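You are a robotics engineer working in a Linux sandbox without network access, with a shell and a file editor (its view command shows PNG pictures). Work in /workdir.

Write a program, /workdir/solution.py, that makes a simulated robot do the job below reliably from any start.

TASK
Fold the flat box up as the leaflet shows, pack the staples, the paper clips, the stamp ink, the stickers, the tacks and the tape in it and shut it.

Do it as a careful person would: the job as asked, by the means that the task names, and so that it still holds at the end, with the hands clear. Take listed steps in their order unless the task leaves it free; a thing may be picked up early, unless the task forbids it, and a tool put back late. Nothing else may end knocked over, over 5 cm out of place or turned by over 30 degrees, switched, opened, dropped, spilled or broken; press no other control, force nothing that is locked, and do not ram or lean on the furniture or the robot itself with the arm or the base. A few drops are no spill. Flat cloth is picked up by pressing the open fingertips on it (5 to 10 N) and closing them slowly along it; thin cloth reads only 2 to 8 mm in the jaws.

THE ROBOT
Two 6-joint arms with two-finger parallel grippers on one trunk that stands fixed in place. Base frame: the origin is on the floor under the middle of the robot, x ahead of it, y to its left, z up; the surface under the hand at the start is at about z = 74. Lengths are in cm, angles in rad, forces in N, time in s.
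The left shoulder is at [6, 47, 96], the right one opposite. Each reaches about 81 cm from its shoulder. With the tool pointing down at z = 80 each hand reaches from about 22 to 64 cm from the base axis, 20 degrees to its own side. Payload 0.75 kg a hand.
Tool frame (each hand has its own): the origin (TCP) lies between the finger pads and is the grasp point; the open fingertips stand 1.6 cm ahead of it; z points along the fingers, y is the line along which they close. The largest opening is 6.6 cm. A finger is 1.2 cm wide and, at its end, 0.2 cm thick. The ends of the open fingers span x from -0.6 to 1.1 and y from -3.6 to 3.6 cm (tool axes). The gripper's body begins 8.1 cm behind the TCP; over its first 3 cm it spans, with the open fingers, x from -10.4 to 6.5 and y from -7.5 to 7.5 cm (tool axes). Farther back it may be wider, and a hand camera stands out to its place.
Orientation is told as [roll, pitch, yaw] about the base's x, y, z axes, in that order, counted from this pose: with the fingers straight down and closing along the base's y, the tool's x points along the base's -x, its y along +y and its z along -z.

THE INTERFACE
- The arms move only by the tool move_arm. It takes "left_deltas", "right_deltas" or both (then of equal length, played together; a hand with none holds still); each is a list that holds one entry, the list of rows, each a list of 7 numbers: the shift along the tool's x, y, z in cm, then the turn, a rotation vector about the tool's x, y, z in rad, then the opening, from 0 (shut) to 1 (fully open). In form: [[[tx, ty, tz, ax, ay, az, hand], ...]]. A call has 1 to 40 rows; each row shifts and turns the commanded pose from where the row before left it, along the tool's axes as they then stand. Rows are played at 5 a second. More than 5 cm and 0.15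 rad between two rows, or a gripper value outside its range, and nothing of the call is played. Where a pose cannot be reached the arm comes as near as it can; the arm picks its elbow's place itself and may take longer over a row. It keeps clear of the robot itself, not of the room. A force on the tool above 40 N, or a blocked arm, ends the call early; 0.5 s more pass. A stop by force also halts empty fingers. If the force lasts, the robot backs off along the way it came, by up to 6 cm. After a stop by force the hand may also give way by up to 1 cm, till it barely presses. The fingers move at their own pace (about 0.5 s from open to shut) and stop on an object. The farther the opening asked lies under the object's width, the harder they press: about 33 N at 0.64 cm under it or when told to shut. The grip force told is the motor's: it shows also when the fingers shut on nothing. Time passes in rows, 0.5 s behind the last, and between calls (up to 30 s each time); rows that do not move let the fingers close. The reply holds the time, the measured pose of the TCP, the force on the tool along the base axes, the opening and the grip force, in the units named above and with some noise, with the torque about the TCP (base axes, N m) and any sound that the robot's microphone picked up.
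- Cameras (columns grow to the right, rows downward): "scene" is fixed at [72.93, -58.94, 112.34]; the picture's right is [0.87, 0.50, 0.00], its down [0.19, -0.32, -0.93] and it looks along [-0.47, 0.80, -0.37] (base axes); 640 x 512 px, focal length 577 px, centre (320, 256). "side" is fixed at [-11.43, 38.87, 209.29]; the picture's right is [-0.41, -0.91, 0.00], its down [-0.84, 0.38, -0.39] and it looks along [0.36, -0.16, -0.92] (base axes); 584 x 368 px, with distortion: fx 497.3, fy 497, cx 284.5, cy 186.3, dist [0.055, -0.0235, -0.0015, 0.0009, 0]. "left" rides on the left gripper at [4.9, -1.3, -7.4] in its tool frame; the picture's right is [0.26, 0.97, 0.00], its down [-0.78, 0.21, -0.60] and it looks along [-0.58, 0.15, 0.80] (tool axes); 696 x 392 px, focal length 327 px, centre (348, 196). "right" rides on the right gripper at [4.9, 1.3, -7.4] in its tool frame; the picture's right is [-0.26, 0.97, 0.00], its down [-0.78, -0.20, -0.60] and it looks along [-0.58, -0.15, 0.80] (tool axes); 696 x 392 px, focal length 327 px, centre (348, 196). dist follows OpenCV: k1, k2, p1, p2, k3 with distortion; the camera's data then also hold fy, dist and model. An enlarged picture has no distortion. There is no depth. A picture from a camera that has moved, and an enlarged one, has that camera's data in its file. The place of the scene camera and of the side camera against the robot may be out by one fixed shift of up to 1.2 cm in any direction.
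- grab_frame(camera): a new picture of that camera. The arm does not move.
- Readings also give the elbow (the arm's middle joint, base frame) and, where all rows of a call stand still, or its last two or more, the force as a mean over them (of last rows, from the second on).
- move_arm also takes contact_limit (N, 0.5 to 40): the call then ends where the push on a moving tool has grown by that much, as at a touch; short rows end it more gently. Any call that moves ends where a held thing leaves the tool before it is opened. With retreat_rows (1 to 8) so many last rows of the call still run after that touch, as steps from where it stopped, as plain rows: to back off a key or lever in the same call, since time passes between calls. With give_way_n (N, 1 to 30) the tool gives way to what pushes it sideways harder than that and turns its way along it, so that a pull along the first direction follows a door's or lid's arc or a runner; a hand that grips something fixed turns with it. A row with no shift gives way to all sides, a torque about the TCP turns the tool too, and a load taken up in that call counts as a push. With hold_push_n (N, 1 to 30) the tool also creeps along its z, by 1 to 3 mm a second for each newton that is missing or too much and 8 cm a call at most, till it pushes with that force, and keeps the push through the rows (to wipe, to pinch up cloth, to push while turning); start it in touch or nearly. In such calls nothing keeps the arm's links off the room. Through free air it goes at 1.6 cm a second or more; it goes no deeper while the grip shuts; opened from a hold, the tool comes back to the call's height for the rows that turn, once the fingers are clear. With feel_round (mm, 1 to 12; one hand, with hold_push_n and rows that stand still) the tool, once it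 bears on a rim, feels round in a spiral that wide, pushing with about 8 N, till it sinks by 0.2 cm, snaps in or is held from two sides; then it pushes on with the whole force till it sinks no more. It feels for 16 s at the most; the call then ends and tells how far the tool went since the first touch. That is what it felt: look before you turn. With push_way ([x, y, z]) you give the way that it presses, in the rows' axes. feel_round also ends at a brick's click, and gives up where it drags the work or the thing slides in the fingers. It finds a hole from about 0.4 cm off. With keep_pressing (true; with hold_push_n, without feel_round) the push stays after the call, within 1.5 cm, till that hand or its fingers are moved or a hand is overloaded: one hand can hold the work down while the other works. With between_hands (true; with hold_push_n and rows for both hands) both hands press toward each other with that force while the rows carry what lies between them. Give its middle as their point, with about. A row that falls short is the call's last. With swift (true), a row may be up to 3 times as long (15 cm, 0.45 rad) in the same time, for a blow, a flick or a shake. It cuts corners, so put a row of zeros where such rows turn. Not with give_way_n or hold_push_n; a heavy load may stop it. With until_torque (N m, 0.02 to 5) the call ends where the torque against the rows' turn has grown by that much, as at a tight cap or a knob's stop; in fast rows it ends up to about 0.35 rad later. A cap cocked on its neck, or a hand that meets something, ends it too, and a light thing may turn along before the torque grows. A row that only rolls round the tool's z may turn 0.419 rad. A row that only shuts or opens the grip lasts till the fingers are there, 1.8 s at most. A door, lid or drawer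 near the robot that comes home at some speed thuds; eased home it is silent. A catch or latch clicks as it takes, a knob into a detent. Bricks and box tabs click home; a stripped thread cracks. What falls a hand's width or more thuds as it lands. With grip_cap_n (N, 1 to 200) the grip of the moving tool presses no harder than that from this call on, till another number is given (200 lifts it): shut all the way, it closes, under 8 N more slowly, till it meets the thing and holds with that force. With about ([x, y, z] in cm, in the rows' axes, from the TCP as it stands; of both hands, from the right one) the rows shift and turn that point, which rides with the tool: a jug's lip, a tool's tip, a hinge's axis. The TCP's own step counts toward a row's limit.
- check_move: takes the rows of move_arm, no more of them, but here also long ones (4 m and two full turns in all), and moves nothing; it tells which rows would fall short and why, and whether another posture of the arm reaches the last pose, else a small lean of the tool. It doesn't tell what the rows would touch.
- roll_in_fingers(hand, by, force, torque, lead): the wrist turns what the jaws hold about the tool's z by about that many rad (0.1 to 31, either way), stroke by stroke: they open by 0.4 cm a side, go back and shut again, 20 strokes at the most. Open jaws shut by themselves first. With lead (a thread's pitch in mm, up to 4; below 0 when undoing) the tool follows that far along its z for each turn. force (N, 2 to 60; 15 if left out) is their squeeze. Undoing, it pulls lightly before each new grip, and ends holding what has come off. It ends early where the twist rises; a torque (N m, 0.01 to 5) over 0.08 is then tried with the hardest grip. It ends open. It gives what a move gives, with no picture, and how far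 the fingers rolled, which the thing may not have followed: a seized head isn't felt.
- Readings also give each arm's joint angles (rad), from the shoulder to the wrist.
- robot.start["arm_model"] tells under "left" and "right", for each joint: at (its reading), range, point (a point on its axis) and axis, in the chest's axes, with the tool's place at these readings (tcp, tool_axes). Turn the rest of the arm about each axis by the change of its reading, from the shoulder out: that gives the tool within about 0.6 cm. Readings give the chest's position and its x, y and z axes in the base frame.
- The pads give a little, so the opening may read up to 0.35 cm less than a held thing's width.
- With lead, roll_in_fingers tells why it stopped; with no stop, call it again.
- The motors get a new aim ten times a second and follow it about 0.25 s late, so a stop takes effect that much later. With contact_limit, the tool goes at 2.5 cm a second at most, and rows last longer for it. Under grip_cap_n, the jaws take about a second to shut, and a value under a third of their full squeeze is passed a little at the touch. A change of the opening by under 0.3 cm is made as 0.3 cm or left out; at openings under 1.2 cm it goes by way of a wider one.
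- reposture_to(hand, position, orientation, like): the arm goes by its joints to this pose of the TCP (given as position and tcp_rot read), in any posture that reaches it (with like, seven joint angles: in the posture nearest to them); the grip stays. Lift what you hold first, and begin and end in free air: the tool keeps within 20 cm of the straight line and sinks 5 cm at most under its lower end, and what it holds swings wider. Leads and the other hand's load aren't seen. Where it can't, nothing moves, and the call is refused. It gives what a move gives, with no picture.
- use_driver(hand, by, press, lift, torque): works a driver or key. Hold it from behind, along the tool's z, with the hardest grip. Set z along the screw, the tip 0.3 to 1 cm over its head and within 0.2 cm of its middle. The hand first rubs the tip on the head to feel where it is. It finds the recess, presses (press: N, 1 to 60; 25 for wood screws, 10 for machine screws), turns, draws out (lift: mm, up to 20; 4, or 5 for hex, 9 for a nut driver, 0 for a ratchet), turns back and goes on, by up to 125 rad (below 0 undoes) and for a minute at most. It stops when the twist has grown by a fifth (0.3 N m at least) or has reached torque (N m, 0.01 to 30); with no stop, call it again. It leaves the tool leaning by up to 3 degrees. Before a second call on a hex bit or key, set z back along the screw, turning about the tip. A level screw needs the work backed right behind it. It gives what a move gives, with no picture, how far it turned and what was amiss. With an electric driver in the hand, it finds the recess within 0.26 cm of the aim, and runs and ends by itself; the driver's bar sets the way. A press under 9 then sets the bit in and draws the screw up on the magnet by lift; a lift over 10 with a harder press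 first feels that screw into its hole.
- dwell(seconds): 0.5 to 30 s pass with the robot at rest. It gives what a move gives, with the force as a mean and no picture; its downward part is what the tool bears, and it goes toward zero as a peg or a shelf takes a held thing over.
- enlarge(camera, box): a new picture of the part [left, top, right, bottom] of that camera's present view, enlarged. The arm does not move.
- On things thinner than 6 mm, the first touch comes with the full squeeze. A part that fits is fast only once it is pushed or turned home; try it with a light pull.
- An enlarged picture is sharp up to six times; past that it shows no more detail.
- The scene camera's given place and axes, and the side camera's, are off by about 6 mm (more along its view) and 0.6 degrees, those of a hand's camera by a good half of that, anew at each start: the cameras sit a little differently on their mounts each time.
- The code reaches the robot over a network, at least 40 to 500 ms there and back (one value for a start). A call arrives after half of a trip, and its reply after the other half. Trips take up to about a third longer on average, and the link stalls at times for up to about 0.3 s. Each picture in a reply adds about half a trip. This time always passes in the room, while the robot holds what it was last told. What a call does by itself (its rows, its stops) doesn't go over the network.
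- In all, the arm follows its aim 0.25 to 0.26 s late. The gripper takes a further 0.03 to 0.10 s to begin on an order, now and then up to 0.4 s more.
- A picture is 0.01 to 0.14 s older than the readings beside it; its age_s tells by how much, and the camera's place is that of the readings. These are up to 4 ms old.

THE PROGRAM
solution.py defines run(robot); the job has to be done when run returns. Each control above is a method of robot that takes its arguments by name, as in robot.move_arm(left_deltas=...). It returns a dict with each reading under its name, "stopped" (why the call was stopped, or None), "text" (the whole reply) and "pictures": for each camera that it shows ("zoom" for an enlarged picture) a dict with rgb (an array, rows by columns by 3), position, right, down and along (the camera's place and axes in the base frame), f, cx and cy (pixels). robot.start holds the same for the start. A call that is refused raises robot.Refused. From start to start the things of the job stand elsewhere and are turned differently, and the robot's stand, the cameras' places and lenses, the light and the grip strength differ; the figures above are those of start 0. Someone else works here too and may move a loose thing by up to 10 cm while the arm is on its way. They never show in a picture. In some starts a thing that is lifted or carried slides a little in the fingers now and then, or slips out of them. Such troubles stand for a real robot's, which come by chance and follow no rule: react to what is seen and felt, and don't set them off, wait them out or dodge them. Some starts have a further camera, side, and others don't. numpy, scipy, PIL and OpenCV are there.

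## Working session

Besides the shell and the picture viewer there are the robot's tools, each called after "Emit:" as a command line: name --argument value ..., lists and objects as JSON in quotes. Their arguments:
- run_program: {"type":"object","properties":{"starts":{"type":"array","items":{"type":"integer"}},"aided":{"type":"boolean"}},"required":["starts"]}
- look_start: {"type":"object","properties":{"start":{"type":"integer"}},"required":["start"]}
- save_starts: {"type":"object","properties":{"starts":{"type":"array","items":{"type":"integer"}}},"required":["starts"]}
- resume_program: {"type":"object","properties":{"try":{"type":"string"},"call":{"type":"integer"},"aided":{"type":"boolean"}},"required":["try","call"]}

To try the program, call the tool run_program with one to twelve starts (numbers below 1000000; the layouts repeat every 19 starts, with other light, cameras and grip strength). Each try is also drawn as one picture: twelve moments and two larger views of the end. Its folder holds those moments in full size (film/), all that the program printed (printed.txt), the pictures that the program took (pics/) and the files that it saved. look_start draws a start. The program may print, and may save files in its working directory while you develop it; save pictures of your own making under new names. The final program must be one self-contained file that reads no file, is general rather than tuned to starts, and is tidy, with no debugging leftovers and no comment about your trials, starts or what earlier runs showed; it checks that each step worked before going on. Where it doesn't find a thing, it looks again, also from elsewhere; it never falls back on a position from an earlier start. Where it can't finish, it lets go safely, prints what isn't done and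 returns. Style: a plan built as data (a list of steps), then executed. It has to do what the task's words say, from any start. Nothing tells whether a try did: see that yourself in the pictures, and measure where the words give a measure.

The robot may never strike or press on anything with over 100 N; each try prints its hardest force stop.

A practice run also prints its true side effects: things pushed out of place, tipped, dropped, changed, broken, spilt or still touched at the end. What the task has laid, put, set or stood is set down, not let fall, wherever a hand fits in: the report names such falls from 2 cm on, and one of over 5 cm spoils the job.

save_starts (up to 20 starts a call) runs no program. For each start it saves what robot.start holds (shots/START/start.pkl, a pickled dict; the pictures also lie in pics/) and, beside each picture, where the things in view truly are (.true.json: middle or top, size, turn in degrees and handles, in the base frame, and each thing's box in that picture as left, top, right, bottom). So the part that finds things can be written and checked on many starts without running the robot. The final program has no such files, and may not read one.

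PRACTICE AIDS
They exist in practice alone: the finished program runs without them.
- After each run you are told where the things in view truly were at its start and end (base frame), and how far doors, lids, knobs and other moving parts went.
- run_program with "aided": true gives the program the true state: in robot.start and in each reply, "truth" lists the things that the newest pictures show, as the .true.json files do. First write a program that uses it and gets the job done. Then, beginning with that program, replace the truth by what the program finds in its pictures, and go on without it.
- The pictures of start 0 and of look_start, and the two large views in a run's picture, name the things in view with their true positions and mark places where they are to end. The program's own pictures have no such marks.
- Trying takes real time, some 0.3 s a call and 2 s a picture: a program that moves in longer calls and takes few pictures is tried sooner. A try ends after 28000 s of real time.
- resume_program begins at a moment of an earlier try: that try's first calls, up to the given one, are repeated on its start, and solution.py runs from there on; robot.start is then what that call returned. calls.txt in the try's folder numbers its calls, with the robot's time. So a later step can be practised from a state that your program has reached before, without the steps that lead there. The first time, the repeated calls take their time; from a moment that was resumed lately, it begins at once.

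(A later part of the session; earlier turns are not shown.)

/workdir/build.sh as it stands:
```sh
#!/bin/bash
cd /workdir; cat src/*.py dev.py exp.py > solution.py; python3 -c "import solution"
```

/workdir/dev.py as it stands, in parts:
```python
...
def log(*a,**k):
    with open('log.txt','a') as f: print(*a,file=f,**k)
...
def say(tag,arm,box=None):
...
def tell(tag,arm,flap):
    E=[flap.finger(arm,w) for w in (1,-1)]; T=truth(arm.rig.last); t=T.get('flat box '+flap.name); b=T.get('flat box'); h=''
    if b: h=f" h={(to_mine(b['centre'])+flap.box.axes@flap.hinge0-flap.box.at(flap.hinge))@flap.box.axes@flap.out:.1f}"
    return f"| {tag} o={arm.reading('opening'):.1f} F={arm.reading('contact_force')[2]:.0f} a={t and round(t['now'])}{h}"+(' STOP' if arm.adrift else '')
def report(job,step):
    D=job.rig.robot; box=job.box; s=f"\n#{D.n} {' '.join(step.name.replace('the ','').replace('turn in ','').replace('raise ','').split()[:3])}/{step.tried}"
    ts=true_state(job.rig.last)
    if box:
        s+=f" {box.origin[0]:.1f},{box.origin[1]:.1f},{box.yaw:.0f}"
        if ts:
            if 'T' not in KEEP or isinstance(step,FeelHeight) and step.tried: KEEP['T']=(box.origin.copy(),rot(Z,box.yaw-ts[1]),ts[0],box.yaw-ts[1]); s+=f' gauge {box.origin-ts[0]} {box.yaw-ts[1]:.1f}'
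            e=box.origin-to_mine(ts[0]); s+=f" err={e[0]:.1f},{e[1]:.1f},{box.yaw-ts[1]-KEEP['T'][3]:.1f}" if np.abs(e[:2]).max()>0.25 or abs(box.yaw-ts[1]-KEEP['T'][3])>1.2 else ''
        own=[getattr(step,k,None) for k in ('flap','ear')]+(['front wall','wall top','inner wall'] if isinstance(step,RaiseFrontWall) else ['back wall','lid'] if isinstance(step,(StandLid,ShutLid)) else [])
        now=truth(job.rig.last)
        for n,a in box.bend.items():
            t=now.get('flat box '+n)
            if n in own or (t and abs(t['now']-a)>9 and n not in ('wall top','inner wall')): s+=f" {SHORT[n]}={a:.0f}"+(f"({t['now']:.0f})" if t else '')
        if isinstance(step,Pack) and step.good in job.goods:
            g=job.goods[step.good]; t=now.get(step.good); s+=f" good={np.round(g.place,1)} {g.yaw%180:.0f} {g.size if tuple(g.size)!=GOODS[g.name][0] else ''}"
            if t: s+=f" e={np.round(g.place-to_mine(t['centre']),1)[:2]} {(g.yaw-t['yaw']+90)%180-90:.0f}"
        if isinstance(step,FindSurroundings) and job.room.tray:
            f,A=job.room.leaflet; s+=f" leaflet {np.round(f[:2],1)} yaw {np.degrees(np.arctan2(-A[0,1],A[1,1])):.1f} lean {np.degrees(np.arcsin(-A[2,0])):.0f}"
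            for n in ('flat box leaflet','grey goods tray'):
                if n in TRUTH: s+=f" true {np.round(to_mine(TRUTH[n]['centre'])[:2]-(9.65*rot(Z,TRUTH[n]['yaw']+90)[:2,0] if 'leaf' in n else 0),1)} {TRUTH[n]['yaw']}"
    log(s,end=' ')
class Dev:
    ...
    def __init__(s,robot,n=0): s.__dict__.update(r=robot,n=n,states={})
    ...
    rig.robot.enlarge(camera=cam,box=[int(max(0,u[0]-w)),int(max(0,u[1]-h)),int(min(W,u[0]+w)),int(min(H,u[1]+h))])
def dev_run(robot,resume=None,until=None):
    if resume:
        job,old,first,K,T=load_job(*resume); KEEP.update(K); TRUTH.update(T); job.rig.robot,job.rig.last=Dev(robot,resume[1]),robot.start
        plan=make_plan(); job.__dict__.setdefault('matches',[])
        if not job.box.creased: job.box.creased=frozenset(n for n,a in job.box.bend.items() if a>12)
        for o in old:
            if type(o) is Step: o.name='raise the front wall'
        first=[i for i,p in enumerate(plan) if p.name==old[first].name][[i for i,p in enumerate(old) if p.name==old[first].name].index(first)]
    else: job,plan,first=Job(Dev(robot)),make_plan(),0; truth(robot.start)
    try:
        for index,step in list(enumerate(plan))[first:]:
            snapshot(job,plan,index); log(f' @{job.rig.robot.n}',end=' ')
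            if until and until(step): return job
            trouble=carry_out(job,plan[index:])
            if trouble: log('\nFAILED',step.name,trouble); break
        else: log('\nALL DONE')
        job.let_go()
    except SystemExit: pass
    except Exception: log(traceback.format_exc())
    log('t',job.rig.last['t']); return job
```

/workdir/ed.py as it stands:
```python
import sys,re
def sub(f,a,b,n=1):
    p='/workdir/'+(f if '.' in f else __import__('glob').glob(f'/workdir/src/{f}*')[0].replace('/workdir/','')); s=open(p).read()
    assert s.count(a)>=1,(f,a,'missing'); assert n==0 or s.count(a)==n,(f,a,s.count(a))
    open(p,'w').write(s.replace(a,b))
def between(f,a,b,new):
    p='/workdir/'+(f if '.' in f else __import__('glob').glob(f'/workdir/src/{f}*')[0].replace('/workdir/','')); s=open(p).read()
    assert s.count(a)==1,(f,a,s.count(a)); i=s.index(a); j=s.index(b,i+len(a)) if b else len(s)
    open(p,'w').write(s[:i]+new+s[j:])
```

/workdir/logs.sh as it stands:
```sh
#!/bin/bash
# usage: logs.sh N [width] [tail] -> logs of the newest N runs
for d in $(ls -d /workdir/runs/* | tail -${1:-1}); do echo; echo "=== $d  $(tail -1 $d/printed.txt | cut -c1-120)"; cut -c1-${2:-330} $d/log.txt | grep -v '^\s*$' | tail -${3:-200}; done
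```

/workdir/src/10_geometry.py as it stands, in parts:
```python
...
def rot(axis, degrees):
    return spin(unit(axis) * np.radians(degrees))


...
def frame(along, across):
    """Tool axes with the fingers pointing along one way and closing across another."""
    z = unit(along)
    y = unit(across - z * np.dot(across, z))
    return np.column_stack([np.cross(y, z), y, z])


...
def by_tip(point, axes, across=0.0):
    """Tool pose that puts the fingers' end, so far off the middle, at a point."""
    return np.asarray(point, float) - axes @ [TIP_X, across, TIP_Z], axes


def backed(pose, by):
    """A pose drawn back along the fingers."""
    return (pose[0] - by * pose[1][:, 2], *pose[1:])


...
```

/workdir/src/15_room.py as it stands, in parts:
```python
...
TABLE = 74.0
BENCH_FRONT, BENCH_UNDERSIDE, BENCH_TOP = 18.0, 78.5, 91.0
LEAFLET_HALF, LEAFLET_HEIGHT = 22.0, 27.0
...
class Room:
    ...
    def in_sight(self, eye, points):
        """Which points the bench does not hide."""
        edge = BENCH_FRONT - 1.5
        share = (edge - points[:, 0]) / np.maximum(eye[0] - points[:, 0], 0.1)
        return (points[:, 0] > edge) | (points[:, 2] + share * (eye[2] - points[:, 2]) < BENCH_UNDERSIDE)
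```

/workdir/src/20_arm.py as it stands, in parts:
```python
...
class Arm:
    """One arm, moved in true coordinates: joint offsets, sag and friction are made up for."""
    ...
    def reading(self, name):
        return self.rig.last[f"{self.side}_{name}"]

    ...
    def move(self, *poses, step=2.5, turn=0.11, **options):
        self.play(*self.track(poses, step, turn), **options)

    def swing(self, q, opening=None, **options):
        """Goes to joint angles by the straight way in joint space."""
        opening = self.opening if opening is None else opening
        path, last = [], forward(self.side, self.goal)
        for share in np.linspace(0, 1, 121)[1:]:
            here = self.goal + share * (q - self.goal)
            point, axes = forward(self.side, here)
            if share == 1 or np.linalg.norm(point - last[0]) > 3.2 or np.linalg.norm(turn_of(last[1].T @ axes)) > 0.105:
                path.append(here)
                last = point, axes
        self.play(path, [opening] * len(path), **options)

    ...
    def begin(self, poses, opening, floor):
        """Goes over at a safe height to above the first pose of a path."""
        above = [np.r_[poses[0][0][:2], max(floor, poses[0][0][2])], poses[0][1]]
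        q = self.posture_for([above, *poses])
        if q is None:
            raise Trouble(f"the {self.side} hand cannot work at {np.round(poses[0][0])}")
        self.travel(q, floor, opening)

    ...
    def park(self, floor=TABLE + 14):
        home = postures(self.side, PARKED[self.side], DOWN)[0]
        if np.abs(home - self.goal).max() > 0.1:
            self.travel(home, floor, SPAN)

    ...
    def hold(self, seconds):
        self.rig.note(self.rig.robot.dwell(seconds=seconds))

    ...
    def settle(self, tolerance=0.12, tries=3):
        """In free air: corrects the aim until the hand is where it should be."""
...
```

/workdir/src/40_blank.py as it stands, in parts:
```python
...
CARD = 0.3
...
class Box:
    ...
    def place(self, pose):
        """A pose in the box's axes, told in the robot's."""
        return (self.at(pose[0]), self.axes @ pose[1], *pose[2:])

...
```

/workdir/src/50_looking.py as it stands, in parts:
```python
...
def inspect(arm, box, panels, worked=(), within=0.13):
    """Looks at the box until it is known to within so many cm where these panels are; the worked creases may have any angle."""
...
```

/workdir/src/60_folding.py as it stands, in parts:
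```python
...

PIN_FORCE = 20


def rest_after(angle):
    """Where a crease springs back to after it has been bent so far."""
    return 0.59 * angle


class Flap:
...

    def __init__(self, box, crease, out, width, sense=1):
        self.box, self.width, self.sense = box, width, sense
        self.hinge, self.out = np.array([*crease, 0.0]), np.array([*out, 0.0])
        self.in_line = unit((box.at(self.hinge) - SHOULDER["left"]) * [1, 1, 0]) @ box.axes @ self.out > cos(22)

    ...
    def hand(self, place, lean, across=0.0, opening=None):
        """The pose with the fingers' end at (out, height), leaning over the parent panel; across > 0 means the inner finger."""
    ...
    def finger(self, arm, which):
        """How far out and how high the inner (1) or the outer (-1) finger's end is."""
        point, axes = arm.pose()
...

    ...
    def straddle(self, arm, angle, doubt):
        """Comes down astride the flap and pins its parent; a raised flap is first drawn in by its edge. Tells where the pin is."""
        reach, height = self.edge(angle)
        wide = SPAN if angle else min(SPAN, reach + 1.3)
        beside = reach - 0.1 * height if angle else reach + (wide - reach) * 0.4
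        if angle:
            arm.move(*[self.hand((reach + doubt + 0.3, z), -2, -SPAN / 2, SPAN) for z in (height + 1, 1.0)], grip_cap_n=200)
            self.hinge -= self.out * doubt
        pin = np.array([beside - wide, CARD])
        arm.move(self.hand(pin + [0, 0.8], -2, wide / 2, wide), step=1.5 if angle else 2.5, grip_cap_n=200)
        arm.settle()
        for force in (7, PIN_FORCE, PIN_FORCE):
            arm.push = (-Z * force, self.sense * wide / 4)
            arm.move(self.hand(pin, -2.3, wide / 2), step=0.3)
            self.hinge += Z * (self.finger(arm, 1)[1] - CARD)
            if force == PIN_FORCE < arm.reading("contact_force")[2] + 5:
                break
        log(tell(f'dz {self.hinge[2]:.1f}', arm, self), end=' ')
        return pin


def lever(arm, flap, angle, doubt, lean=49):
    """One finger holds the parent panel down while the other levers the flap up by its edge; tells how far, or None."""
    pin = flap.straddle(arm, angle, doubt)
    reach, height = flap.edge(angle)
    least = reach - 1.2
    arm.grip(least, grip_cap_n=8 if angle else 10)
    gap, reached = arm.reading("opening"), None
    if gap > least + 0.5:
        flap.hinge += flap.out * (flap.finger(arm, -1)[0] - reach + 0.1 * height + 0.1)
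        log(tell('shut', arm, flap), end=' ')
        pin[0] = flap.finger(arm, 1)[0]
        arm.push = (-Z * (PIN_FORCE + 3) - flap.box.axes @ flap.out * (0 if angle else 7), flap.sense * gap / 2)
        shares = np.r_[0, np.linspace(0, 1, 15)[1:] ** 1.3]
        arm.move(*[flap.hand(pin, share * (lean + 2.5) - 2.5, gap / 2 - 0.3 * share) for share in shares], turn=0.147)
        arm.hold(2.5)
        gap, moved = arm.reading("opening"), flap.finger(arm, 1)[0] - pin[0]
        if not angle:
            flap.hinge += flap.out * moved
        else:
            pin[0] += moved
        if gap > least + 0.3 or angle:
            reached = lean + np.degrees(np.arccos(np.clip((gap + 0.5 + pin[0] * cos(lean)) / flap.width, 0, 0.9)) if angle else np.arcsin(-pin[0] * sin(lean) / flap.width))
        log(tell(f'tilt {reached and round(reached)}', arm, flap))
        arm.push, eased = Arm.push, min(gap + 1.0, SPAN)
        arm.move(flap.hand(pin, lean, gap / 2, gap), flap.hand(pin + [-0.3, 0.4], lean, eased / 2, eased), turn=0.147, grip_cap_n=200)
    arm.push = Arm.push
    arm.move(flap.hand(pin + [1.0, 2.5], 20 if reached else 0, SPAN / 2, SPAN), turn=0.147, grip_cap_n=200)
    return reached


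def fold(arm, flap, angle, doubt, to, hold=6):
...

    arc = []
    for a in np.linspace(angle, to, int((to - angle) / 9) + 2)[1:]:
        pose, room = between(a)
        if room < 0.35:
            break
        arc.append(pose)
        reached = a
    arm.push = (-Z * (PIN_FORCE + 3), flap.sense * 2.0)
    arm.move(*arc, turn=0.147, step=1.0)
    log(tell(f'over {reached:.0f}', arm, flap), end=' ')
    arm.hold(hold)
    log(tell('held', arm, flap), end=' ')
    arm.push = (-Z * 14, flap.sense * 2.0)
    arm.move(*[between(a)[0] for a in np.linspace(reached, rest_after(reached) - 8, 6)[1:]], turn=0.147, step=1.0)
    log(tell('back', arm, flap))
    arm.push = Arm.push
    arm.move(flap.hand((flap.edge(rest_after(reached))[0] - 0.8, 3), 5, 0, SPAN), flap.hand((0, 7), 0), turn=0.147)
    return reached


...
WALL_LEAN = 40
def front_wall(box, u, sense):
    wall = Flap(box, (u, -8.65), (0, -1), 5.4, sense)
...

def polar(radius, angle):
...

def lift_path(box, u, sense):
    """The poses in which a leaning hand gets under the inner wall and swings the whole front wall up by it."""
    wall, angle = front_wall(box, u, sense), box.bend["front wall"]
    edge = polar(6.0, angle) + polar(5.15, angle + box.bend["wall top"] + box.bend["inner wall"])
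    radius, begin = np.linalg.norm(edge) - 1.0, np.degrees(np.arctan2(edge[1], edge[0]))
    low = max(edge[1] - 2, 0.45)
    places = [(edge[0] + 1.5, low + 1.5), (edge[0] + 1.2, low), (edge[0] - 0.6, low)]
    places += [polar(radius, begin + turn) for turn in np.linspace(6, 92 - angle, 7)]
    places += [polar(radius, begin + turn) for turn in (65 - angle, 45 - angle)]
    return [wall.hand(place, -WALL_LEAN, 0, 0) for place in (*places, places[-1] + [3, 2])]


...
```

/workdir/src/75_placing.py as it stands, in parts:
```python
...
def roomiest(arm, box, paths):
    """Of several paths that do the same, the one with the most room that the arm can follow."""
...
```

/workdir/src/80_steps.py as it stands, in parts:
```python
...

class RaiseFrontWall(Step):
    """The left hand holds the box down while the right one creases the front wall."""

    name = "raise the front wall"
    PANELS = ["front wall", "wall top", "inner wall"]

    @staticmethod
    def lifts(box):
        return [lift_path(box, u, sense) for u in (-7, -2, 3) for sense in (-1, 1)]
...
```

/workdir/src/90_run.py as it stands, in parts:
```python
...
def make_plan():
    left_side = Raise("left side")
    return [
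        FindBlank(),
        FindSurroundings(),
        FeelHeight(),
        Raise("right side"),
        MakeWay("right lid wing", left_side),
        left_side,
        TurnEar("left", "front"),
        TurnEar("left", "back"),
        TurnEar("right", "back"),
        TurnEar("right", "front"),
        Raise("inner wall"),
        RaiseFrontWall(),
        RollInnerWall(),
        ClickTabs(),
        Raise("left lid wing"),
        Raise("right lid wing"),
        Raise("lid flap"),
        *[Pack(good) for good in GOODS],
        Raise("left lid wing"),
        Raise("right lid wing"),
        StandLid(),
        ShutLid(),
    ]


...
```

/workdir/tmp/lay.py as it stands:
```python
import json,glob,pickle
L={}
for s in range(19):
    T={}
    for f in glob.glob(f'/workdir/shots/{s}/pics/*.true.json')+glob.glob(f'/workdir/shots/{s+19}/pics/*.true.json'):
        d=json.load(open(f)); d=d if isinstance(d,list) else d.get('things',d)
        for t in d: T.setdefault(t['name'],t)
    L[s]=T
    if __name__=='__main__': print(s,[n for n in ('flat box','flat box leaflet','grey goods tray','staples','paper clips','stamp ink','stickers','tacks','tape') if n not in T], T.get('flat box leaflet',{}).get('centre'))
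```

```bash
cd /workdir && cat > tmp/e.py <<'EOF'
from ed import *
sub('15','BENCH_FRONT, BENCH_UNDERSIDE, BENCH_TOP = 18.0,','BENCH_FRONT, BENCH_UNDERSIDE, BENCH_TOP = 18.4,')
sub('15','edge = BENCH_FRONT - 1.5','edge = BENCH_FRONT - 1.9')
sub('60','PIN_FORCE = 20\n','PIN_FORCE = 16  # Pressed much harder, a leaning finger sinks into the card and sticks in it.\n')
sub('60','''    def __init__(self, box, crease, out, width, sense=1):
        self.box, self.width, self.sense = box, width, sense
''','''    def __init__(self, box, crease, out, width, sense=1):
        self.box, self.width, self.sense, self.force = box, width, sense, 0.0
''')
between('60','''        for force in (7, PIN_FORCE, PIN_FORCE):''','def lever(','''        for _ in range(4):
            self.bear(arm, [self.hand(pin, -2.3, wide / 2)], wide / 4, step=0.3)
            self.hinge += Z * (self.finger(arm, 1)[1] - CARD)
            if arm.reading("contact_force")[2] > PIN_FORCE - 4:
                break
        log(tell(f'dz {self.hinge[2]:.1f} {self.force:.0f}', arm, self), end=' ')
        return pin

    def bear(self, arm, poses, across, inward=0, **options):
        """Moves through poses, a few at a time, and keeps the push of the pinning finger as it should be."""
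        for first in range(0, len(poses), 5):
            self.force += 0.6 * np.clip(PIN_FORCE - arm.reading("contact_force")[2], -14, 14)
            arm.push = (-Z * self.force - self.box.axes @ self.out * inward, self.sense * across)
            arm.move(*poses[first:first + 5], **options)
            log(f"{arm.reading('contact_force')[2]:.0f}",end=' ')


''')
between('60','''        arm.push = (-Z * (PIN_FORCE + 3) - flap.box''','''        arm.hold(2.5)''','''        shares = np.linspace(0, 1, 15) ** 1.3
        tilting = [flap.hand(pin, share * (lean + 2.5) - 2.5, gap / 2 - 0.3 * share) for share in shares]
        flap.bear(arm, tilting, gap / 2, 0 if angle else 7, turn=0.147)
''')
sub('60','''    arm.push = (-Z * (PIN_FORCE + 3), flap.sense * 2.0)
    arm.move(*arc, turn=0.147, step=1.0)
''','''    flap.bear(arm, arc, 2.0, turn=0.147, step=1.0)
''')
sub('60','''    arm.push = (-Z * 14, flap.sense * 2.0)
    arm.move(*[between(a)[0] for a in np.linspace(reached, rest_after(reached) - 8, 6)[1:]], turn=0.147, step=1.0)
''','''    flap.bear(arm, [between(a)[0] for a in np.linspace(reached, rest_after(reached) - 8, 6)[1:]], 2.0, turn=0.147, step=1.0)
''')
sub('60','''def lift_path(box, u, sense):''','''def on_front_wall(box):
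    """The pose in which a shut hand, leaning over the box, pins the flat front wall."""
    return (*box.place(by_tip((0, -11.2, CARD + 0.3), rot(X, -45) @ frame(-Z, X))), 0)


def crease_path(box, u, sense, to=128):
    """The poses in which a leaning hand gets under the inner wall and drags it over, and those in which it lets it come back."""
    wall = front_wall(box, u, sense)
    places = [(7.2, 2.0), (6.8, 0.35), (4.2, 0.35), (3.3, 1.3), *map(polar, np.linspace(3.0, 4.1, 10), np.linspace(42, to, 10))]
    back = [polar(4.1, angle) for angle in (105, 85, 65)] + [(4.5, 6)]
    return [[wall.hand(np.add(place, (5.4, CARD / 2)), -WALL_LEAN, 0, 0) for place in part] for part in (places, back)]


def lift_path(box, u, sense):''')
sub('80','''class RaiseFrontWall(Step):''','''class CreaseWallTop(Step):
    """The left hand pins the front wall while the right one creases the narrow strip between it and the inner wall."""

    name = "crease the top of the front wall"
    PANELS = ["wall top", "inner wall"]

    @staticmethod
    def strokes(box):
        return [crease_path(box, u, sense) for u in (-7, -2, 3) for sense in (-1, 1)]

    def needs(self, box):
        return [("left", [[on_front_wall(box)]]), ("right", [over[1::4] for over, _ in self.strokes(box)])]

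    def look(self, job):
        inspect(job.left, job.box, ["inner wall"], self.PANELS * self.touched, 0.2)

    def done(self, job):
        return job.box.bend["wall top"] + job.box.bend["inner wall"] > 55

    def attempt(self, job):
        box, left, right = job.box, job.left, job.right
        strokes, pin = self.strokes(box), on_front_wall(box)
        over = roomiest(right, box, [over for over, _ in strokes])
        back = next(back for path, back in strokes if path is over)
        left.begin([backed(pin, 5), pin], 0, box.above)
        left.move((pin[0] + Z * 2, pin[1]))
        left.settle()
        left.push = (-Z * 14, 0.0)
        left.move(pin, step=0.4)
        say('pin',left,box) #dev
        right.begin(over, 0, box.above)
        right.move(over[0])
        right.settle()
        box.creased |= set(self.PANELS)
        right.move(*over[1:4], step=1.5)
        for i in range(4,len(over),2): #dev
            right.move(*over[i:i+2], step=1.5)
            say('over',right,box); log(left.reading('contact_force')[2].__round__(),end='') #dev
        right.hold(2)
        say('held',right,box) #dev
        right.move(*back, step=1.5)
        say('back',right,box) #dev
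        left.push = Arm.push
        left.move((pin[0] + Z * 2, pin[1]), backed((pin[0] + Z * 2, pin[1]), 5))
        box.bend.update({"wall top": 55, "inner wall": 25})
        right.park(box.above)


class RaiseFrontWall(Step):''')
sub('90','''        RaiseFrontWall(),
''','''        CreaseWallTop(),
        RaiseFrontWall(),
''')
sub('dev.py','isinstance(step,RaiseFrontWall) else','isinstance(step,(RaiseFrontWall,CreaseWallTop)) else')
sub('dev.py','def dev_run(robot,resume=None,until=None):','def dev_run(robot,resume=None,until=None,at=None):')
sub('dev.py','''.index(first)]
''','''.index(first)]
        if at: first=[p.name for p in plan].index(at)
''')
EOF
python3 tmp/e.py 2>&1 || (cp tmp/e.py ./e_.py; python3 e_.py; rm e_.py)
cat > exp.py <<'EOF'
def run(robot):
    dev_run(robot, resume=("099_start11",303), at="crease the top of the front wall", until=lambda step: step.name=="roll the inner wall over the ears")
EOF
./build.sh; cat tmp/sim.py
```

```text
"""Kinematic dry run: no physics, perception replaced by belief."""
import sys; sys.path[:0]=['/workdir','/workdir/tmp']
import solution as S, pickle, time, traceback
from solution import *
from lay import L
OUT=[]
def quiet(*a,**k):
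    s=' '.join(map(str,a)).strip()
    if s.startswith(('slide','!!','FAIL')): OUT.append(s)
S.log=quiet; S.tell=lambda *a:''; S.say=lambda *a:None; S.report=lambda *a:None
class Fake:
    class Refused(Exception): pass
    def __init__(s):
        s.start=pickle.load(open('/workdir/shots/11/start.pkl','rb')); s.last=dict(s.start); s.t=0; s.n=0; s.worst={}; s.width=0.3
        s.q={k:np.delete(np.array(s.start[k+'_joint angles']),2) for k in HANDED}; s.o={k:6.6 for k in HANDED}; s.aim={}
    def reply(s,dt):
        s.t+=dt+0.25; s.n+=1; r=dict(s.last,t=s.t,stopped=None,text='')
        for k,q in s.q.items():
            p,A=forward(k,q); r[k+'_position']=p; r[k+'_tcp_rot']=Rotation.from_matrix(A@DOWN).as_euler('xyz'); r[k+'_joint angles']=np.insert(q,2,0); r[k+'_opening']=s.o[k]; r[k+'_contact_force']=[0,0,25]
        s.last=r; return r
    def move_arm(s,grip_cap_n=200,**a):
        rows={k:a[k+'_deltas'][0] for k in HANDED if k+'_deltas' in a}; n=len(next(iter(rows.values()))); assert 0<n<=40
        for k,R in rows.items():
            arm=s.job.rig.arms[k]
            for r in R: assert np.linalg.norm(r[:3])<=5 and np.linalg.norm(r[3:6])<=0.15 and 0<=r[6]<=1
            s.q[k]=arm.goal; o=R[-1][6]*6.6
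            s.o[k]=o+0.9 if grip_cap_n<=10 else s.width if (grip_cap_n==20 and o==0) else max(o,0.8)
        return s.reply(n*0.2+0.5)
    def dwell(s,seconds): return s.reply(seconds)
    def reposture_to(s,**a): return s.reply(0.7)
    def grab_frame(s,camera): return dict(s.reply(0.1),pictures=s.start['pictures'])
_rows=Arm.aims
def rows(arm,path,openings):
    F=arm.rig.robot; other=arm.rig.arms['left' if arm.side=='right' else 'right']
    def body(side,q,o):
        p,A,e,w=links(side,q); return np.r_[hull((p,A,o)),[w,(w+p)/2]]
    ob=body(other.side,other.goal,other.opening)
    for q,o in zip(path,openings):
        b=body(arm.side,q,o); c=arm.rig.room.clearance(b,tray=not isinstance(F.step,Pack)).min(); h=np.linalg.norm(b[:,None]-ob,axis=2).min()-2.5
        for key,v in (('room',c),('hands',h)):
            if v<0: F.worst[F.step.name,key]=min(F.worst.get((F.step.name,key),0),round(float(v),1))
    return _rows(arm,path,openings)
Arm.aims=rows
def fake_inspect(arm,box,panels,worked=(),within=0,floor=0.0):
    height=max(box.above,floor); t=box.edges()[0][np.isin(OWNER,[list(PANELS).index(n) for n in panels])].mean(0)
    P=stations(arm,[t],(max(29,height-t[2]+14),),height,SLANTS); assert P,'no station'
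    arm.travel(min(P,key=lambda q:np.abs(q-arm.goal).max()),height,SPAN)
S.inspect=fake_inspect
def fake_spot(self,job,view): job.rig.robot.width=job.goods[self.good].size[1]; return True
Pack.spot=fake_spot
_take=S.take
def take(arm,pose,width): arm.rig.robot.width=width; _take(arm,pose,width)
S.take=take
_put=S.put
def put(arm,pose,width,floor):
    _put(arm,pose,width,floor); job=arm.rig.robot.job; g=job.goods[arm.rig.robot.step.good]; OUT.append(f'{g.name[:5]}:{arm.side[0]}{np.round(g.place[:2]).astype(int)}')
S.put=put
_ct=ClickTabs.attempt
def ct(self,job): _ct(self,job); job.rig.clicks=2
ClickTabs.attempt=ct
LEAF={14:(49.1,34.9,-5),17:(49.85,31,-3),7:(48.55,15.8,-2),16:(55.65,31,0),11:(60.65,33.3,-3),9:(50.7,33,0),13:(71.5,32.6,1)}
def make(s):
    F=Fake(); job=Job(F); F.job=job; T=L[s]; b=T['flat box']; job.box=box=Box(*b['centre'][:2],74,b['yaw']); room=job.room
    e=box.edges()[0]; room.leaflet=leaning_board(*LEAF.get(s,(e[:,0].max()+1,box.origin[1]+5,0)),30)
    job.goods={n:Good(n,[*T[n]['centre'][:2],74.4],T[n]['yaw'],GOODS[n][0]) for n in GOODS}
    room.tray=(np.mean([g.place for g in job.goods.values()],0)-Z*0.4,rot(Z,np.median([g.yaw for g in job.goods.values()])))
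    corners=[room.tray[0]+room.tray[1][:,:2]@(TRAY_HALF*k) for k in product((1,-1),repeat=2)]+[room.leaflet[0]+k*20*room.leaflet[1][:,1]+12*X for k in (1,-1)]
    room.table=ConvexHull(np.r_[corners,e][:,:2]).equations
    F.step=FindBlank(); job.left.park(); job.right.park()
    return F,job
def sim(s,drift=True):
    F,job=make(s); plan=make_plan()[2:]; job.matches=[1]; S.calibrate=lambda r,b,m,t:OUT.append(f"touches {len(t)}"); OUT.clear(); t0=time.process_time(); res='done'
    for i,step in enumerate(plan):
        F.step=step; n=len(OUT)
        try: trouble=carry_out(job,plan[i:])
        except Exception: res=traceback.format_exc()[-700:]; break
        if len(OUT)>n and not isinstance(step,Pack): OUT.insert(n,'\n   '+step.name+':')
        if trouble: res=f'FAILED {step.name}: {trouble}'; break
    return f"{s}: {res} t={F.t:.0f} cpu={time.process_time()-t0:.0f} "+' '.join(OUT).replace('slide ','').replace('margin ','m')+f"\n   worst {F.worst}"
if __name__=='__main__':
    np.set_printoptions(precision=0)
    from multiprocessing import Pool
    with Pool(2) as p:
        for r in p.imap(sim,[int(a) for a in sys.argv[1:]]): print(r[:1800],flush=True)
```

```bash
cd /workdir && sed -i "s/_contact_force'\]=\[0,0,25\]/_contact_force']=[0,0,16]/" tmp/sim.py && python3 tmp/sim.py 11 2
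```

```text
11: done t=1102 cpu=14 
   feel how high the box lies: touches 6 
   turn in the right front ear: [43. 24. -3.] -> [38. 23. -3.] m0.3 -> 2.4 
   raise the front wall: [38. 23. -3.] -> [39. 19. -3.] m0.4 -> 2.3 stapl:r[30  0] stapl:l[44 13] paper:r[30  0] paper:l[33 14] stamp:r[30  0] stamp:l[39 20] stick:r[30  0] stick:l[45 18] tacks:l[33 20] tape:r[31  0] tape:l[39 14]
   worst {}
2: done t=1136 cpu=18 
   feel how high the box lies: touches 6 
   raise the right side: [ 43.  17. -11.] -> [44. 35. -6.] m-inf -> 3.1 
   raise the left side: [41. 35. -6.] -> [44. 35. -4.] m0.4 -> 3.5 
   crease the top of the front wall: [47. 35. -4.] -> [41. 19. -7.] m-inf -> 3.5 stapl:r[30  1] stapl:l[46 13] paper:r[29  0] paper:l[35 14] stamp:r[30  1] stamp:l[41 19] stick:r[29 -1] stick:l[47 18] tacks:r[29  0] tacks:l[35 20] tape:r[29 -1] tape:l[41 14]
   worst {}
```

Emit:
resume_program --try "099_start11" --call 303 --aided true

```text
start 11: the program ran to its end; ended at 864 s after 126 calls; force stops 0; side effects: none; picture: runs/101_start11/film.png
truly, at the start (base frame, cm): flat box middle [42.7, 23.6, 74.1], turned -3.0 degrees; staples middle [33.3, -20.1, 75.3], turned -22.0 degrees; flat box inside top [42.7, 23.8, 74.3], turned -3.0 degrees; paper clips middle [41.3, -23.9, 75.4], turned -29.0 degrees; stamp ink middle [36.6, -13.1, 75.7], turned -23.0 degrees; stickers middle [44.6, -16.8, 75.3], turned -27.0 degrees; tacks middle [39.9, -6.0, 75.4], turned -20.0 degrees; tape middle [47.9, -9.7, 75.3], turned -28.0 degrees; grey goods tray middle [40.6, -14.9, 74.6], turned -25.0 degrees; flat box left front ear middle [29.3, 13.0, 74.1], turned to -0.0 degrees (shut 90.0, open 0.0); flat box inner wall middle [41.8, 6.4, 74.1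], turned to -0.0 degrees (shut 90.0, open 0.0); flat box wall top middle [41.9, 9.3, 74.1], turned to -0.0 degrees (shut 90.0, open 0.0); flat box front wall middle [42.1, 12.3, 74.1], turned to -0.0 degrees (shut 90.0, open 0.0); flat box left side middle [29.9, 24.3, 74.1], turned to 0.0 degrees (shut 90.0, open 0.0); flat box right front ear middle [54.9, 11.7, 74.1], turned to -0.0 degrees (shut 90.0, open 0.0); flat box left back ear middle [30.5, 35.5, 74.1], turned to 0.0 degrees (shut 90.0, open 0.0)
truly, at the end (base frame, cm): flat box middle [39.6, 22.3, 74.1], turned -7.0 degrees; staples middle [33.3, -20.1, 75.3], turned -22.0 degrees; flat box inside top [39.6, 22.5, 74.3], turned -7.0 degrees; paper clips middle [41.3, -23.9, 75.4], turned -29.0 degrees; stamp ink middle [36.6, -13.1, 75.7], turned -23.0 degrees; stickers middle [44.6, -16.8, 75.3], turned -27.0 degrees; tacks middle [39.9, -6.0, 75.4], turned -20.0 degrees; tape middle [47.9, -9.7, 75.3], turned -28.0 degrees; flat box left back ear middle [33.4, 31.7, 76.8], turned to 84.4 degrees (shut 90.0, open 0.0); flat box left lid wing middle [30.5, 46.0, 74.2], turned to 0.2 degrees (shut 90.0, open 0.0); flat box lid middle [42.1, 44.3, 74.1], turned to -0.0 degrees (shut 90.0, open 0.0); flat box back wall middle [40.9, 33.6, 74.1], turned to -0.0 degrees (shut 90.0, open 0.0); flat box left side middle [29.5, 23.5, 76.8], turned to 90.4 degrees (shut 90.0, open 0.0); flat box right back ear middle [47.7, 30.0, 76.8], turned to 84.9 degrees (shut 90.0, open 0.0); flat box lid flap middle [43.3, 54.6, 74.2], turned to 0.1 degrees (shut 90.0, open 0.0); grey goods tray middle [40.6, -14.9, 74.6], turned -25.0 degrees
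truly, parts that move: flat box left front ear turns from 90 (shut) to 0 (open) degrees: -0 at the start, -65 to 150.5 on the way, 86 at the end; flat box inner wall turns from 90 (shut) to 0 (open) degrees: -0 at the start, -0 to 113.2 on the way, 62.1 at the end; flat box wall top turns from 90 (shut) to 0 (open) degrees: -0 at the start, -0.2 to 19.7 on the way, 7.2 at the end; flat box front wall turns from 90 (shut) to 0 (open) degrees: -0 at the start, -1.5 to 0.8 on the way, 0.1 at the end; flat box left side turns from 90 (shut) to 0 (open) degrees: 0 at the start, 0 to 156 on the way, 90.4 at the end; flat box right front ear turns from 90 (shut) to 0 (open) degrees: -0 at the start, -67.1 to 149.6 on the way, 85 at the end; flat box left back ear turns from 90 (shut) to 0 (open) degrees: 0 at the start, -65 to 149.2 on the way, 84.4 at the end; flat box back wall turns from 90 (shut) to 0 (open) degrees: -0 at the start, -1.5 to 0.4 on the way, -0 at the end
```

```bash
cd /workdir && ./logs.sh 1 300
```

```text
=== /workdir/runs/101_start11  
 @303 ..
#307 crease top of/0 42.8,37.4,-5 err=0.1,0.3,-0.1 FW=0(-0) WT=0(4) IW=22(20) 
  slide [42.8  37.39 -4.87] -> [38.5 22.  -3. ] margin -inf -> 2.0
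..
#320 crease top of/0 38.3,22.1,-3 err=0.2,0.4,0.1 FW=0(0) WT=0(4) IW=22(20) 
   pin -11.1,0.7 F=8,24 o=0.0 db=-0.0,-0.6,0 WT=4 LFE=86 IW=20 RFE=85 LS=90 RS=91 LBE=84 
   over -16.8,2.4 F=-4,-1 o=0.0 db=1.1,-0.2,0 WT=15 IW=40 24
   over -16.1,3.0 F=-6,0 o=0.0 db=1.1,-0.2,0 WT=18 IW=46 24
   over -15.1,2.9 F=-7,1 o=0.0 db=1.1,-0.2,0 IW=56 22
   over -14.2,2.6 F=-9,3 o=0.0 db=1.1,-0.2,0 IW=76 23
   over -12.8,2.3 F=-10,2 o=0.0 db=1.1,-0.2,0 IW=110 23
   held -12.6,2.4 F=-8,2 o=0.0 db=1.2,-0.2,0 IW=113 
   back -18.9,5.8 F=3,-2 o=0.0 db=1.2,-0.2,0 WT=8 IW=62 ...
#351 crease top of/1 39.5,21.9,-6 FW=0(0) WT=0 IW=72(62)  @351 
#351 front wall/0 39.5,21.9,-6 FW=0(0) WT=0 IW=72(62) 
   under -15.9,2.9 F=-2,2 o=0.0  RBE=85 
   half -11.9,7.3 F=-3,2 o=0.0   
   up -4.2,6.5 F=-5,1 o=0.0   ..
#371 front wall/1 39.6,22.1,-7 err=0.3,0.3,-0.2 FW=0(0) WT=4(7) IW=64(62) 
   under -16.0,2.9 F=-3,1 o=0.0   
   half -12.2,7.5 F=-4,1 o=0.0   
   up -4.2,7.0 F=-5,0 o=0.0   ..
#389 front wall/2 39.5,22.3,-7 err=0.2,0.3,-0.3 FW=0(0) WT=12(7) IW=56(62) 
   under -16.1,2.9 F=-3,2 o=0.0   
   half -12.3,7.5 F=-4,1 o=0.0   
   up -4.3,7.0 F=-4,0 o=0.0   ..
#406 front wall/3 39.4,22.4,-7 err=0.2,0.4,-0.1 FW=0(0) WT=17 IW=51 
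   under -16.2,2.6 F=-3,2 o=0.0 db=-0.1,-0.5,0  
   half -12.4,7.2 F=-3,0 o=0.0 db=-0.1,-0.5,0  
   up -4.4,6.6 F=-5,1 o=0.0 db=-0.1,-0.5,0  ..
#426 front wall/4 39.4,22.4,-7 err=0.2,0.4,0.0 FW=0(0) WT=48 IW=19 
FAILED raise the front wall it did not come about
t 864.2
```

```bash
cd /workdir && cat > e_.py <<'EOF'
from ed import *
sub('20','''    def swing(self, q, opening=None, **options):''','''    def insist(self, poses, **options):
        """Goes through poses against a load, aiming each time by as much beyond as the hand has stayed behind."""
        beyond = np.zeros(3)
        for pose in poses:
            self.move((pose[0] + beyond, *pose[1:]), **options)
            beyond = np.clip(beyond + 0.8 * (pose[0] - self.pose()[0]), -2, 2)
            say(f'i{np.round(beyond,1)}',self,self.rig.box) #dev

    def swing(self, q, opening=None, **options):''')
between('60','''def on_front_wall(box):''','def lift_path(','''def on_front_wall(box):
    """The pose in which a shut hand, leaning over the box, pins the flat front wall."""
    return (*box.place(by_tip((0, -11.7, CARD + 0.3), rot(X, -45) @ frame(-Z, X))), 0)


def from_outside(box, out, height, u=0):
    """The pose of a shut hand that leans away from the box, the upper corner of its end so far out from the front crease and so high."""
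    return (*box.place(by_tip((u, -8.97 - out, height - 0.32), rot(X, 45) @ frame(-Z, -X))), 0)


def crease_paths(box):
    """The poses in which a leaning hand gets under the inner wall, drags it over, and lets it come back."""
    under = [(7.3, 2.5), (7.0, 0.85), (2.3, 0.85)]
    over = list(map(polar, np.linspace(2.1, 3.2, 9), np.linspace(35, 128, 9)))
    back = [polar(3.3, angle) for angle in (105, 85, 65)] + [(4.5, 6)]
    return [[from_outside(box, 5.4 + out, CARD / 2 + height) for out, height in part] for part in (under, over, back)]


''')
between('80','''    @staticmethod
    def strokes(box):''','''    def look(self, job):
        inspect(job.left, job.box, ["inner wall"]''','''    def needs(self, box):
        under, over, _ = crease_paths(box)
        return [("left", [[on_front_wall(box)]]), ("right", [under[1:] + over[::4]])]

''')
between('80','''        strokes, pin = self.strokes(box)''','''        left.begin([backed(pin''','''        (under, over, back), pin = crease_paths(box), on_front_wall(box)
        job.rig.box=box #dev
''')
between('80','''        right.begin(over, 0, box.above)''','''        right.hold(2)
        say('held''','''        right.begin(under + over, 0, box.above)
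        right.move(under[0])
        right.settle()
        box.creased |= set(self.PANELS)
        right.insist([*under[1:], *over], step=1.5)
''')
sub('80','left.push = (-Z * 14, 0.0)','left.push = (-Z * 10, 0.0)')
sub('80','''        inspect(job.left, job.box, ["inner wall"], self.PANELS''','''        inspect(job.left, job.box, ["inner wall"], self.PANELS''')
EOF
python3 e_.py; cat > exp.py <<'EOF'
def run(robot):
    RaiseFrontWall.tries=1
    dev_run(robot, resume=("099_start11",303), at="crease the top of the front wall", until=lambda step: step.name=="roll the inner wall over the ears")
EOF
./build.sh; python3 tmp/sim.py 11 2
```

```text
11: done t=1123 cpu=15 
   feel how high the box lies: touches 6 
   turn in the right front ear: [43. 24. -3.] -> [38. 25. -2.] m0.3 -> 3.2 
   crease the top of the front wall: [38. 25. -2.] -> [ 38.  24. -10.] m0.5 -> 1.9 
   raise the front wall: [ 38.  24. -10.] -> [40. 19. -4.] m-0.2 -> 2.2 stapl:r[30  0] stapl:l[45 13] paper:r[30  0] paper:l[34 15] stamp:r[30  0] stamp:l[40 20] stick:r[30  0] stick:l[45 18] tacks:l[34 20] tape:r[31  0] tape:l[39 14]
   worst {('crease the top of the front wall', 'hands'): -0.6}
2: done t=1140 cpu=18 
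   feel how high the box lies: touches 6 
   raise the right side: [ 43.  17. -11.] -> [44. 35. -6.] m-inf -> 3.1 
   raise the left side: [41. 35. -6.] -> [44. 35. -4.] m0.4 -> 3.5 
   crease the top of the front wall: [47. 35. -4.] -> [41. 20. -8.] m-inf -> 2.0 stapl:r[30  1] stapl:l[46 13] paper:r[29  0] paper:l[35 15] stamp:r[30  1] stamp:l[42 20] stick:r[29 -1] stick:l[47 19] tacks:r[29  0] tacks:l[36 21] tape:r[29 -1] tape:l[41 15]
   worst {('crease the top of the front wall', 'hands'): -0.6, ('stand the back wall up with the lid', 'hands'): -0.3}
```

Emit:
resume_program --try "099_start11" --call 303 --aided true

```text
start 11: the program ran to its end; ended at 880 s after 146 calls; force stops 2, the hardest at 40 N; side effects: none; picture: runs/102_start11/film.png
truly, at the start (base frame, cm): flat box middle [42.7, 23.6, 74.1], turned -3.0 degrees; staples middle [33.3, -20.1, 75.3], turned -22.0 degrees; flat box inside top [42.7, 23.8, 74.3], turned -3.0 degrees; paper clips middle [41.3, -23.9, 75.4], turned -29.0 degrees; stamp ink middle [36.6, -13.1, 75.7], turned -23.0 degrees; stickers middle [44.6, -16.8, 75.3], turned -27.0 degrees; tacks middle [39.9, -6.0, 75.4], turned -20.0 degrees; tape middle [47.9, -9.7, 75.3], turned -28.0 degrees; grey goods tray middle [40.6, -14.9, 74.6], turned -25.0 degrees; flat box left front ear middle [29.3, 13.0, 74.1], turned to -0.0 degrees (shut 90.0, open 0.0); flat box inner wall middle [41.8, 6.4, 74.1], turned to -0.0 degrees (shut 90.0, open 0.0); flat box wall top middle [41.9, 9.3, 74.1], turned to -0.0 degrees (shut 90.0, open 0.0); flat box front wall middle [42.1, 12.3, 74.1], turned to -0.0 degrees (shut 90.0, open 0.0); flat box left side middle [29.9, 24.3, 74.1], turned to 0.0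 degrees (shut 90.0, open 0.0); flat box right front ear middle [54.9, 11.7, 74.1], turned to -0.0 degrees (shut 90.0, open 0.0); flat box left back ear middle [30.5, 35.5, 74.1], turned to 0.0 degrees (shut 90.0, open 0.0)
truly, at the end (base frame, cm): flat box middle [38.0, 21.4, 74.1], turned -11.0 degrees; staples middle [33.3, -20.1, 75.3], turned -22.0 degrees; flat box inside top [38.1, 21.6, 74.3], turned -11.0 degrees; paper clips middle [41.3, -23.9, 75.4], turned -29.0 degrees; stamp ink middle [36.6, -13.1, 75.7], turned -23.0 degrees; stickers middle [44.6, -16.8, 75.3], turned -27.0 degrees; tacks middle [39.9, -6.0, 75.4], turned -20.0 degrees; tape middle [47.9, -9.7, 75.3], turned -28.0 degrees; flat box left back ear middle [32.6, 31.3, 76.8], turned to 84.4 degrees (shut 90.0, open 0.0); flat box left lid wing middle [30.8, 45.7, 74.2], turned to 0.3 degrees (shut 90.0, open 0.0); flat box lid middle [42.2, 43.2, 74.2], turned to -0.0 degrees (shut 90.0, open 0.0); flat box back wall middle [40.2, 32.6, 74.2], turned to 0.0 degrees (shut 90.0, open 0.0); flat box left side middle [28.1, 23.4, 76.8], turned to 89.9 degrees (shut 90.0, open 0.0); flat box right back ear middle [46.9, 28.5, 76.9], turned to 84.9 degrees (shut 90.0, open 0.0); flat box lid flap middle [44.2, 53.3, 74.2], turned to 0.1 degrees (shut 90.0, open 0.0); grey goods tray middle [40.6, -14.9, 74.6], turned -25.0 degrees
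truly, parts that move: flat box left front ear turns from 90 (shut) to 0 (open) degrees: -0 at the start, -0 to 86.1 on the way, 86 at the end; flat box inner wall turns from 90 (shut) to 0 (open) degrees: -0 at the start, -0 to 54.6 on the way, 28.8 at the end; flat box wall top turns from 90 (shut) to 0 (open) degrees: -0 at the start, -0 to 84.9 on the way, 45.6 at the end; flat box front wall turns from 90 (shut) to 0 (open) degrees: -0 at the start, -0.1 to 0.6 on the way, 0.3 at the end; flat box left side turns from 90 (shut) to 0 (open) degrees: 0 at the start, 0 to 90.4 on the way, 89.9 at the end; flat box right front ear turns from 90 (shut) to 0 (open) degrees: -0 at the start, -0 to 85.1 on the way, 85 at the end; flat box left back ear turns from 90 (shut) to 0 (open) degrees: 0 at the start, 0 to 84.5 on the way, 84.4 at the end; flat box right side turns from 90 (shut) to 0 (open) degrees: 90.8 at the start, 87.7 to 90.8 on the way, 87.7 at the end
```

```bash
cd /workdir && ./logs.sh 1 300
```

```text
=== /workdir/runs/102_start11  
 @303 ..
#307 crease top of/0 42.9,37.4,-5 err=0.2,0.3,-0.2 FW=0(-0) WT=0(4) IW=21(20) 
  slide [42.9  37.39 -4.97] -> [38.25 23.   -3.  ] margin -inf -> 0.8
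..
#320 crease top of/0 38.3,23.1,-3 err=0.1,0.4,0.2 FW=0(0) WT=0(4) IW=21(20) 
   pin -11.6,0.7 F=7,21 o=0.0 db=0.2,-0.9,0 WT=4 LFE=86 IW=20 RFE=85 LS=90 RS=91 LBE=84 
   i[-0.1 -0.1 -0.2] -21.2,1.0 F=-3,5 o=0.0 db=0.3,-1.0,0  <<#332 stopped in row 4 (right hand): the force on the tool passed its limit at 40 N >> 
  !! TROUBLE the right hand was stopped on its way
..
#346 crease top of/1 39.0,22.4,-2 FW=0(0) WT=14(5) IW=11(21) 
  slide [39.02 22.45 -2.36] -> [38.25 23.   -3.  ] margin -0.2 -> 0.8
..
#359 crease top of/1 37.6,22.8,-3 err=0.3,0.2,-0.1 FW=0(0) WT=9(5) IW=16(21) 
  slide [37.58 22.8  -3.12] -> [ 38.  22. -12.] margin 0.8 -> 2.2
..
#372 crease top of/1 37.1,21.8,-12 FW=0(-0) WT=4(5) IW=22(21) 
   pin -11.6,0.7 F=7,18 o=0.0 db=-0.0,-0.4,0 RS=88 
   i[-0.2  0.  -0. ] -21.3,0.7 F=-2,2 o=0.0 db=-0.0,-0.5,0  <<#382 stopped in row 4 (right hand): the force on the tool passed its limit at 40 N >> 
  !! TROUBLE the right hand was stopped on its way
..
#396 crease top of/2 37.4,21.4,-11 err=0.2,0.3,-0.5 FW=0(0) WT=0(5) IW=26(21) 
   pin -11.6,0.6 F=7,18 o=0.0 db=0.0,-0.5,0  
   i[-0.2  0.  -0. ] -21.3,0.7 F=-2,2 o=0.0 db=0.1,-0.6,0  
   i[-0.6  0.4 -0. ] -17.0,0.7 F=-6,3 o=0.0 db=0.2,-0.6,0 IW=38 WT=13 
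   i[-0.7  0.5  0.2] -16.3,0.7 F=-6,2 o=0.0 db=0.2,-0.6,0 IW=44 WT=16 
   i[-0.7  0.7  0.6] -16.1,1.0 F=-3,-4 o=0.0 db=0.2,-0.6,0  
   i[-0.6  0.9  1. ] -15.9,1.3 F=-4,-5 o=0.0 db=0.2,-0.6,0 IW=48 
   i[-0.4  1.3  1.7] -15.9,1.3 F=-7,-7 o=0.0 db=0.2,-0.6,0 WT=20 
   i[-0.6  1.   1.4] -14.4,2.8 F=-5,0 o=0.0 db=0.1,-0.5,0 IW=55 WT=51 
   i[-0.5  0.6  0.7] -13.8,3.4 F=-7,1 o=0.0 db=0.1,-0.5,0 WT=59 
   i[-0.3  0.4  0.3] -13.4,3.2 F=-6,3 o=0.0 db=0.1,-0.5,0 WT=66 
   i[-0.1  0.1 -0.1] -12.7,3.0 F=-5,4 o=0.0 db=0.1,-0.5,0 WT=77 
   i[-0.   0.1 -0.5] -12.3,2.9 F=-16,14 o=0.0 db=0.2,-0.4,0 WT=84 
   held -12.3,2.8 F=-16,13 o=0.0 db=0.3,-0.4,0 IW=52 
   back -18.8,5.9 F=3,-1 o=0.0 db=0.3,-0.4,0 WT=46 IW=29 .[0.87 0.24].
#426 crease top of/3 37.8,21.1,-11 FW=0(0) WT=63(46) IW=7(29)  @426 
#426 front wall/0 37.8,21.1,-11 FW=0(0) WT=63(46) IW=7(29) 
   under -15.7,3.1 F=-2,1 o=0.0  RBE=85 
   half -12.0,7.5 F=-3,1 o=0.0   
   up -4.2,6.7 F=-5,0 o=0.0   ...
#448 front wall/1 37.7,21.4,-11 err=0.1,0.3,-0.0 FW=0(0) WT=34(46) IW=41(29) 
FAILED raise the front wall it did not come about
t 879.8
```

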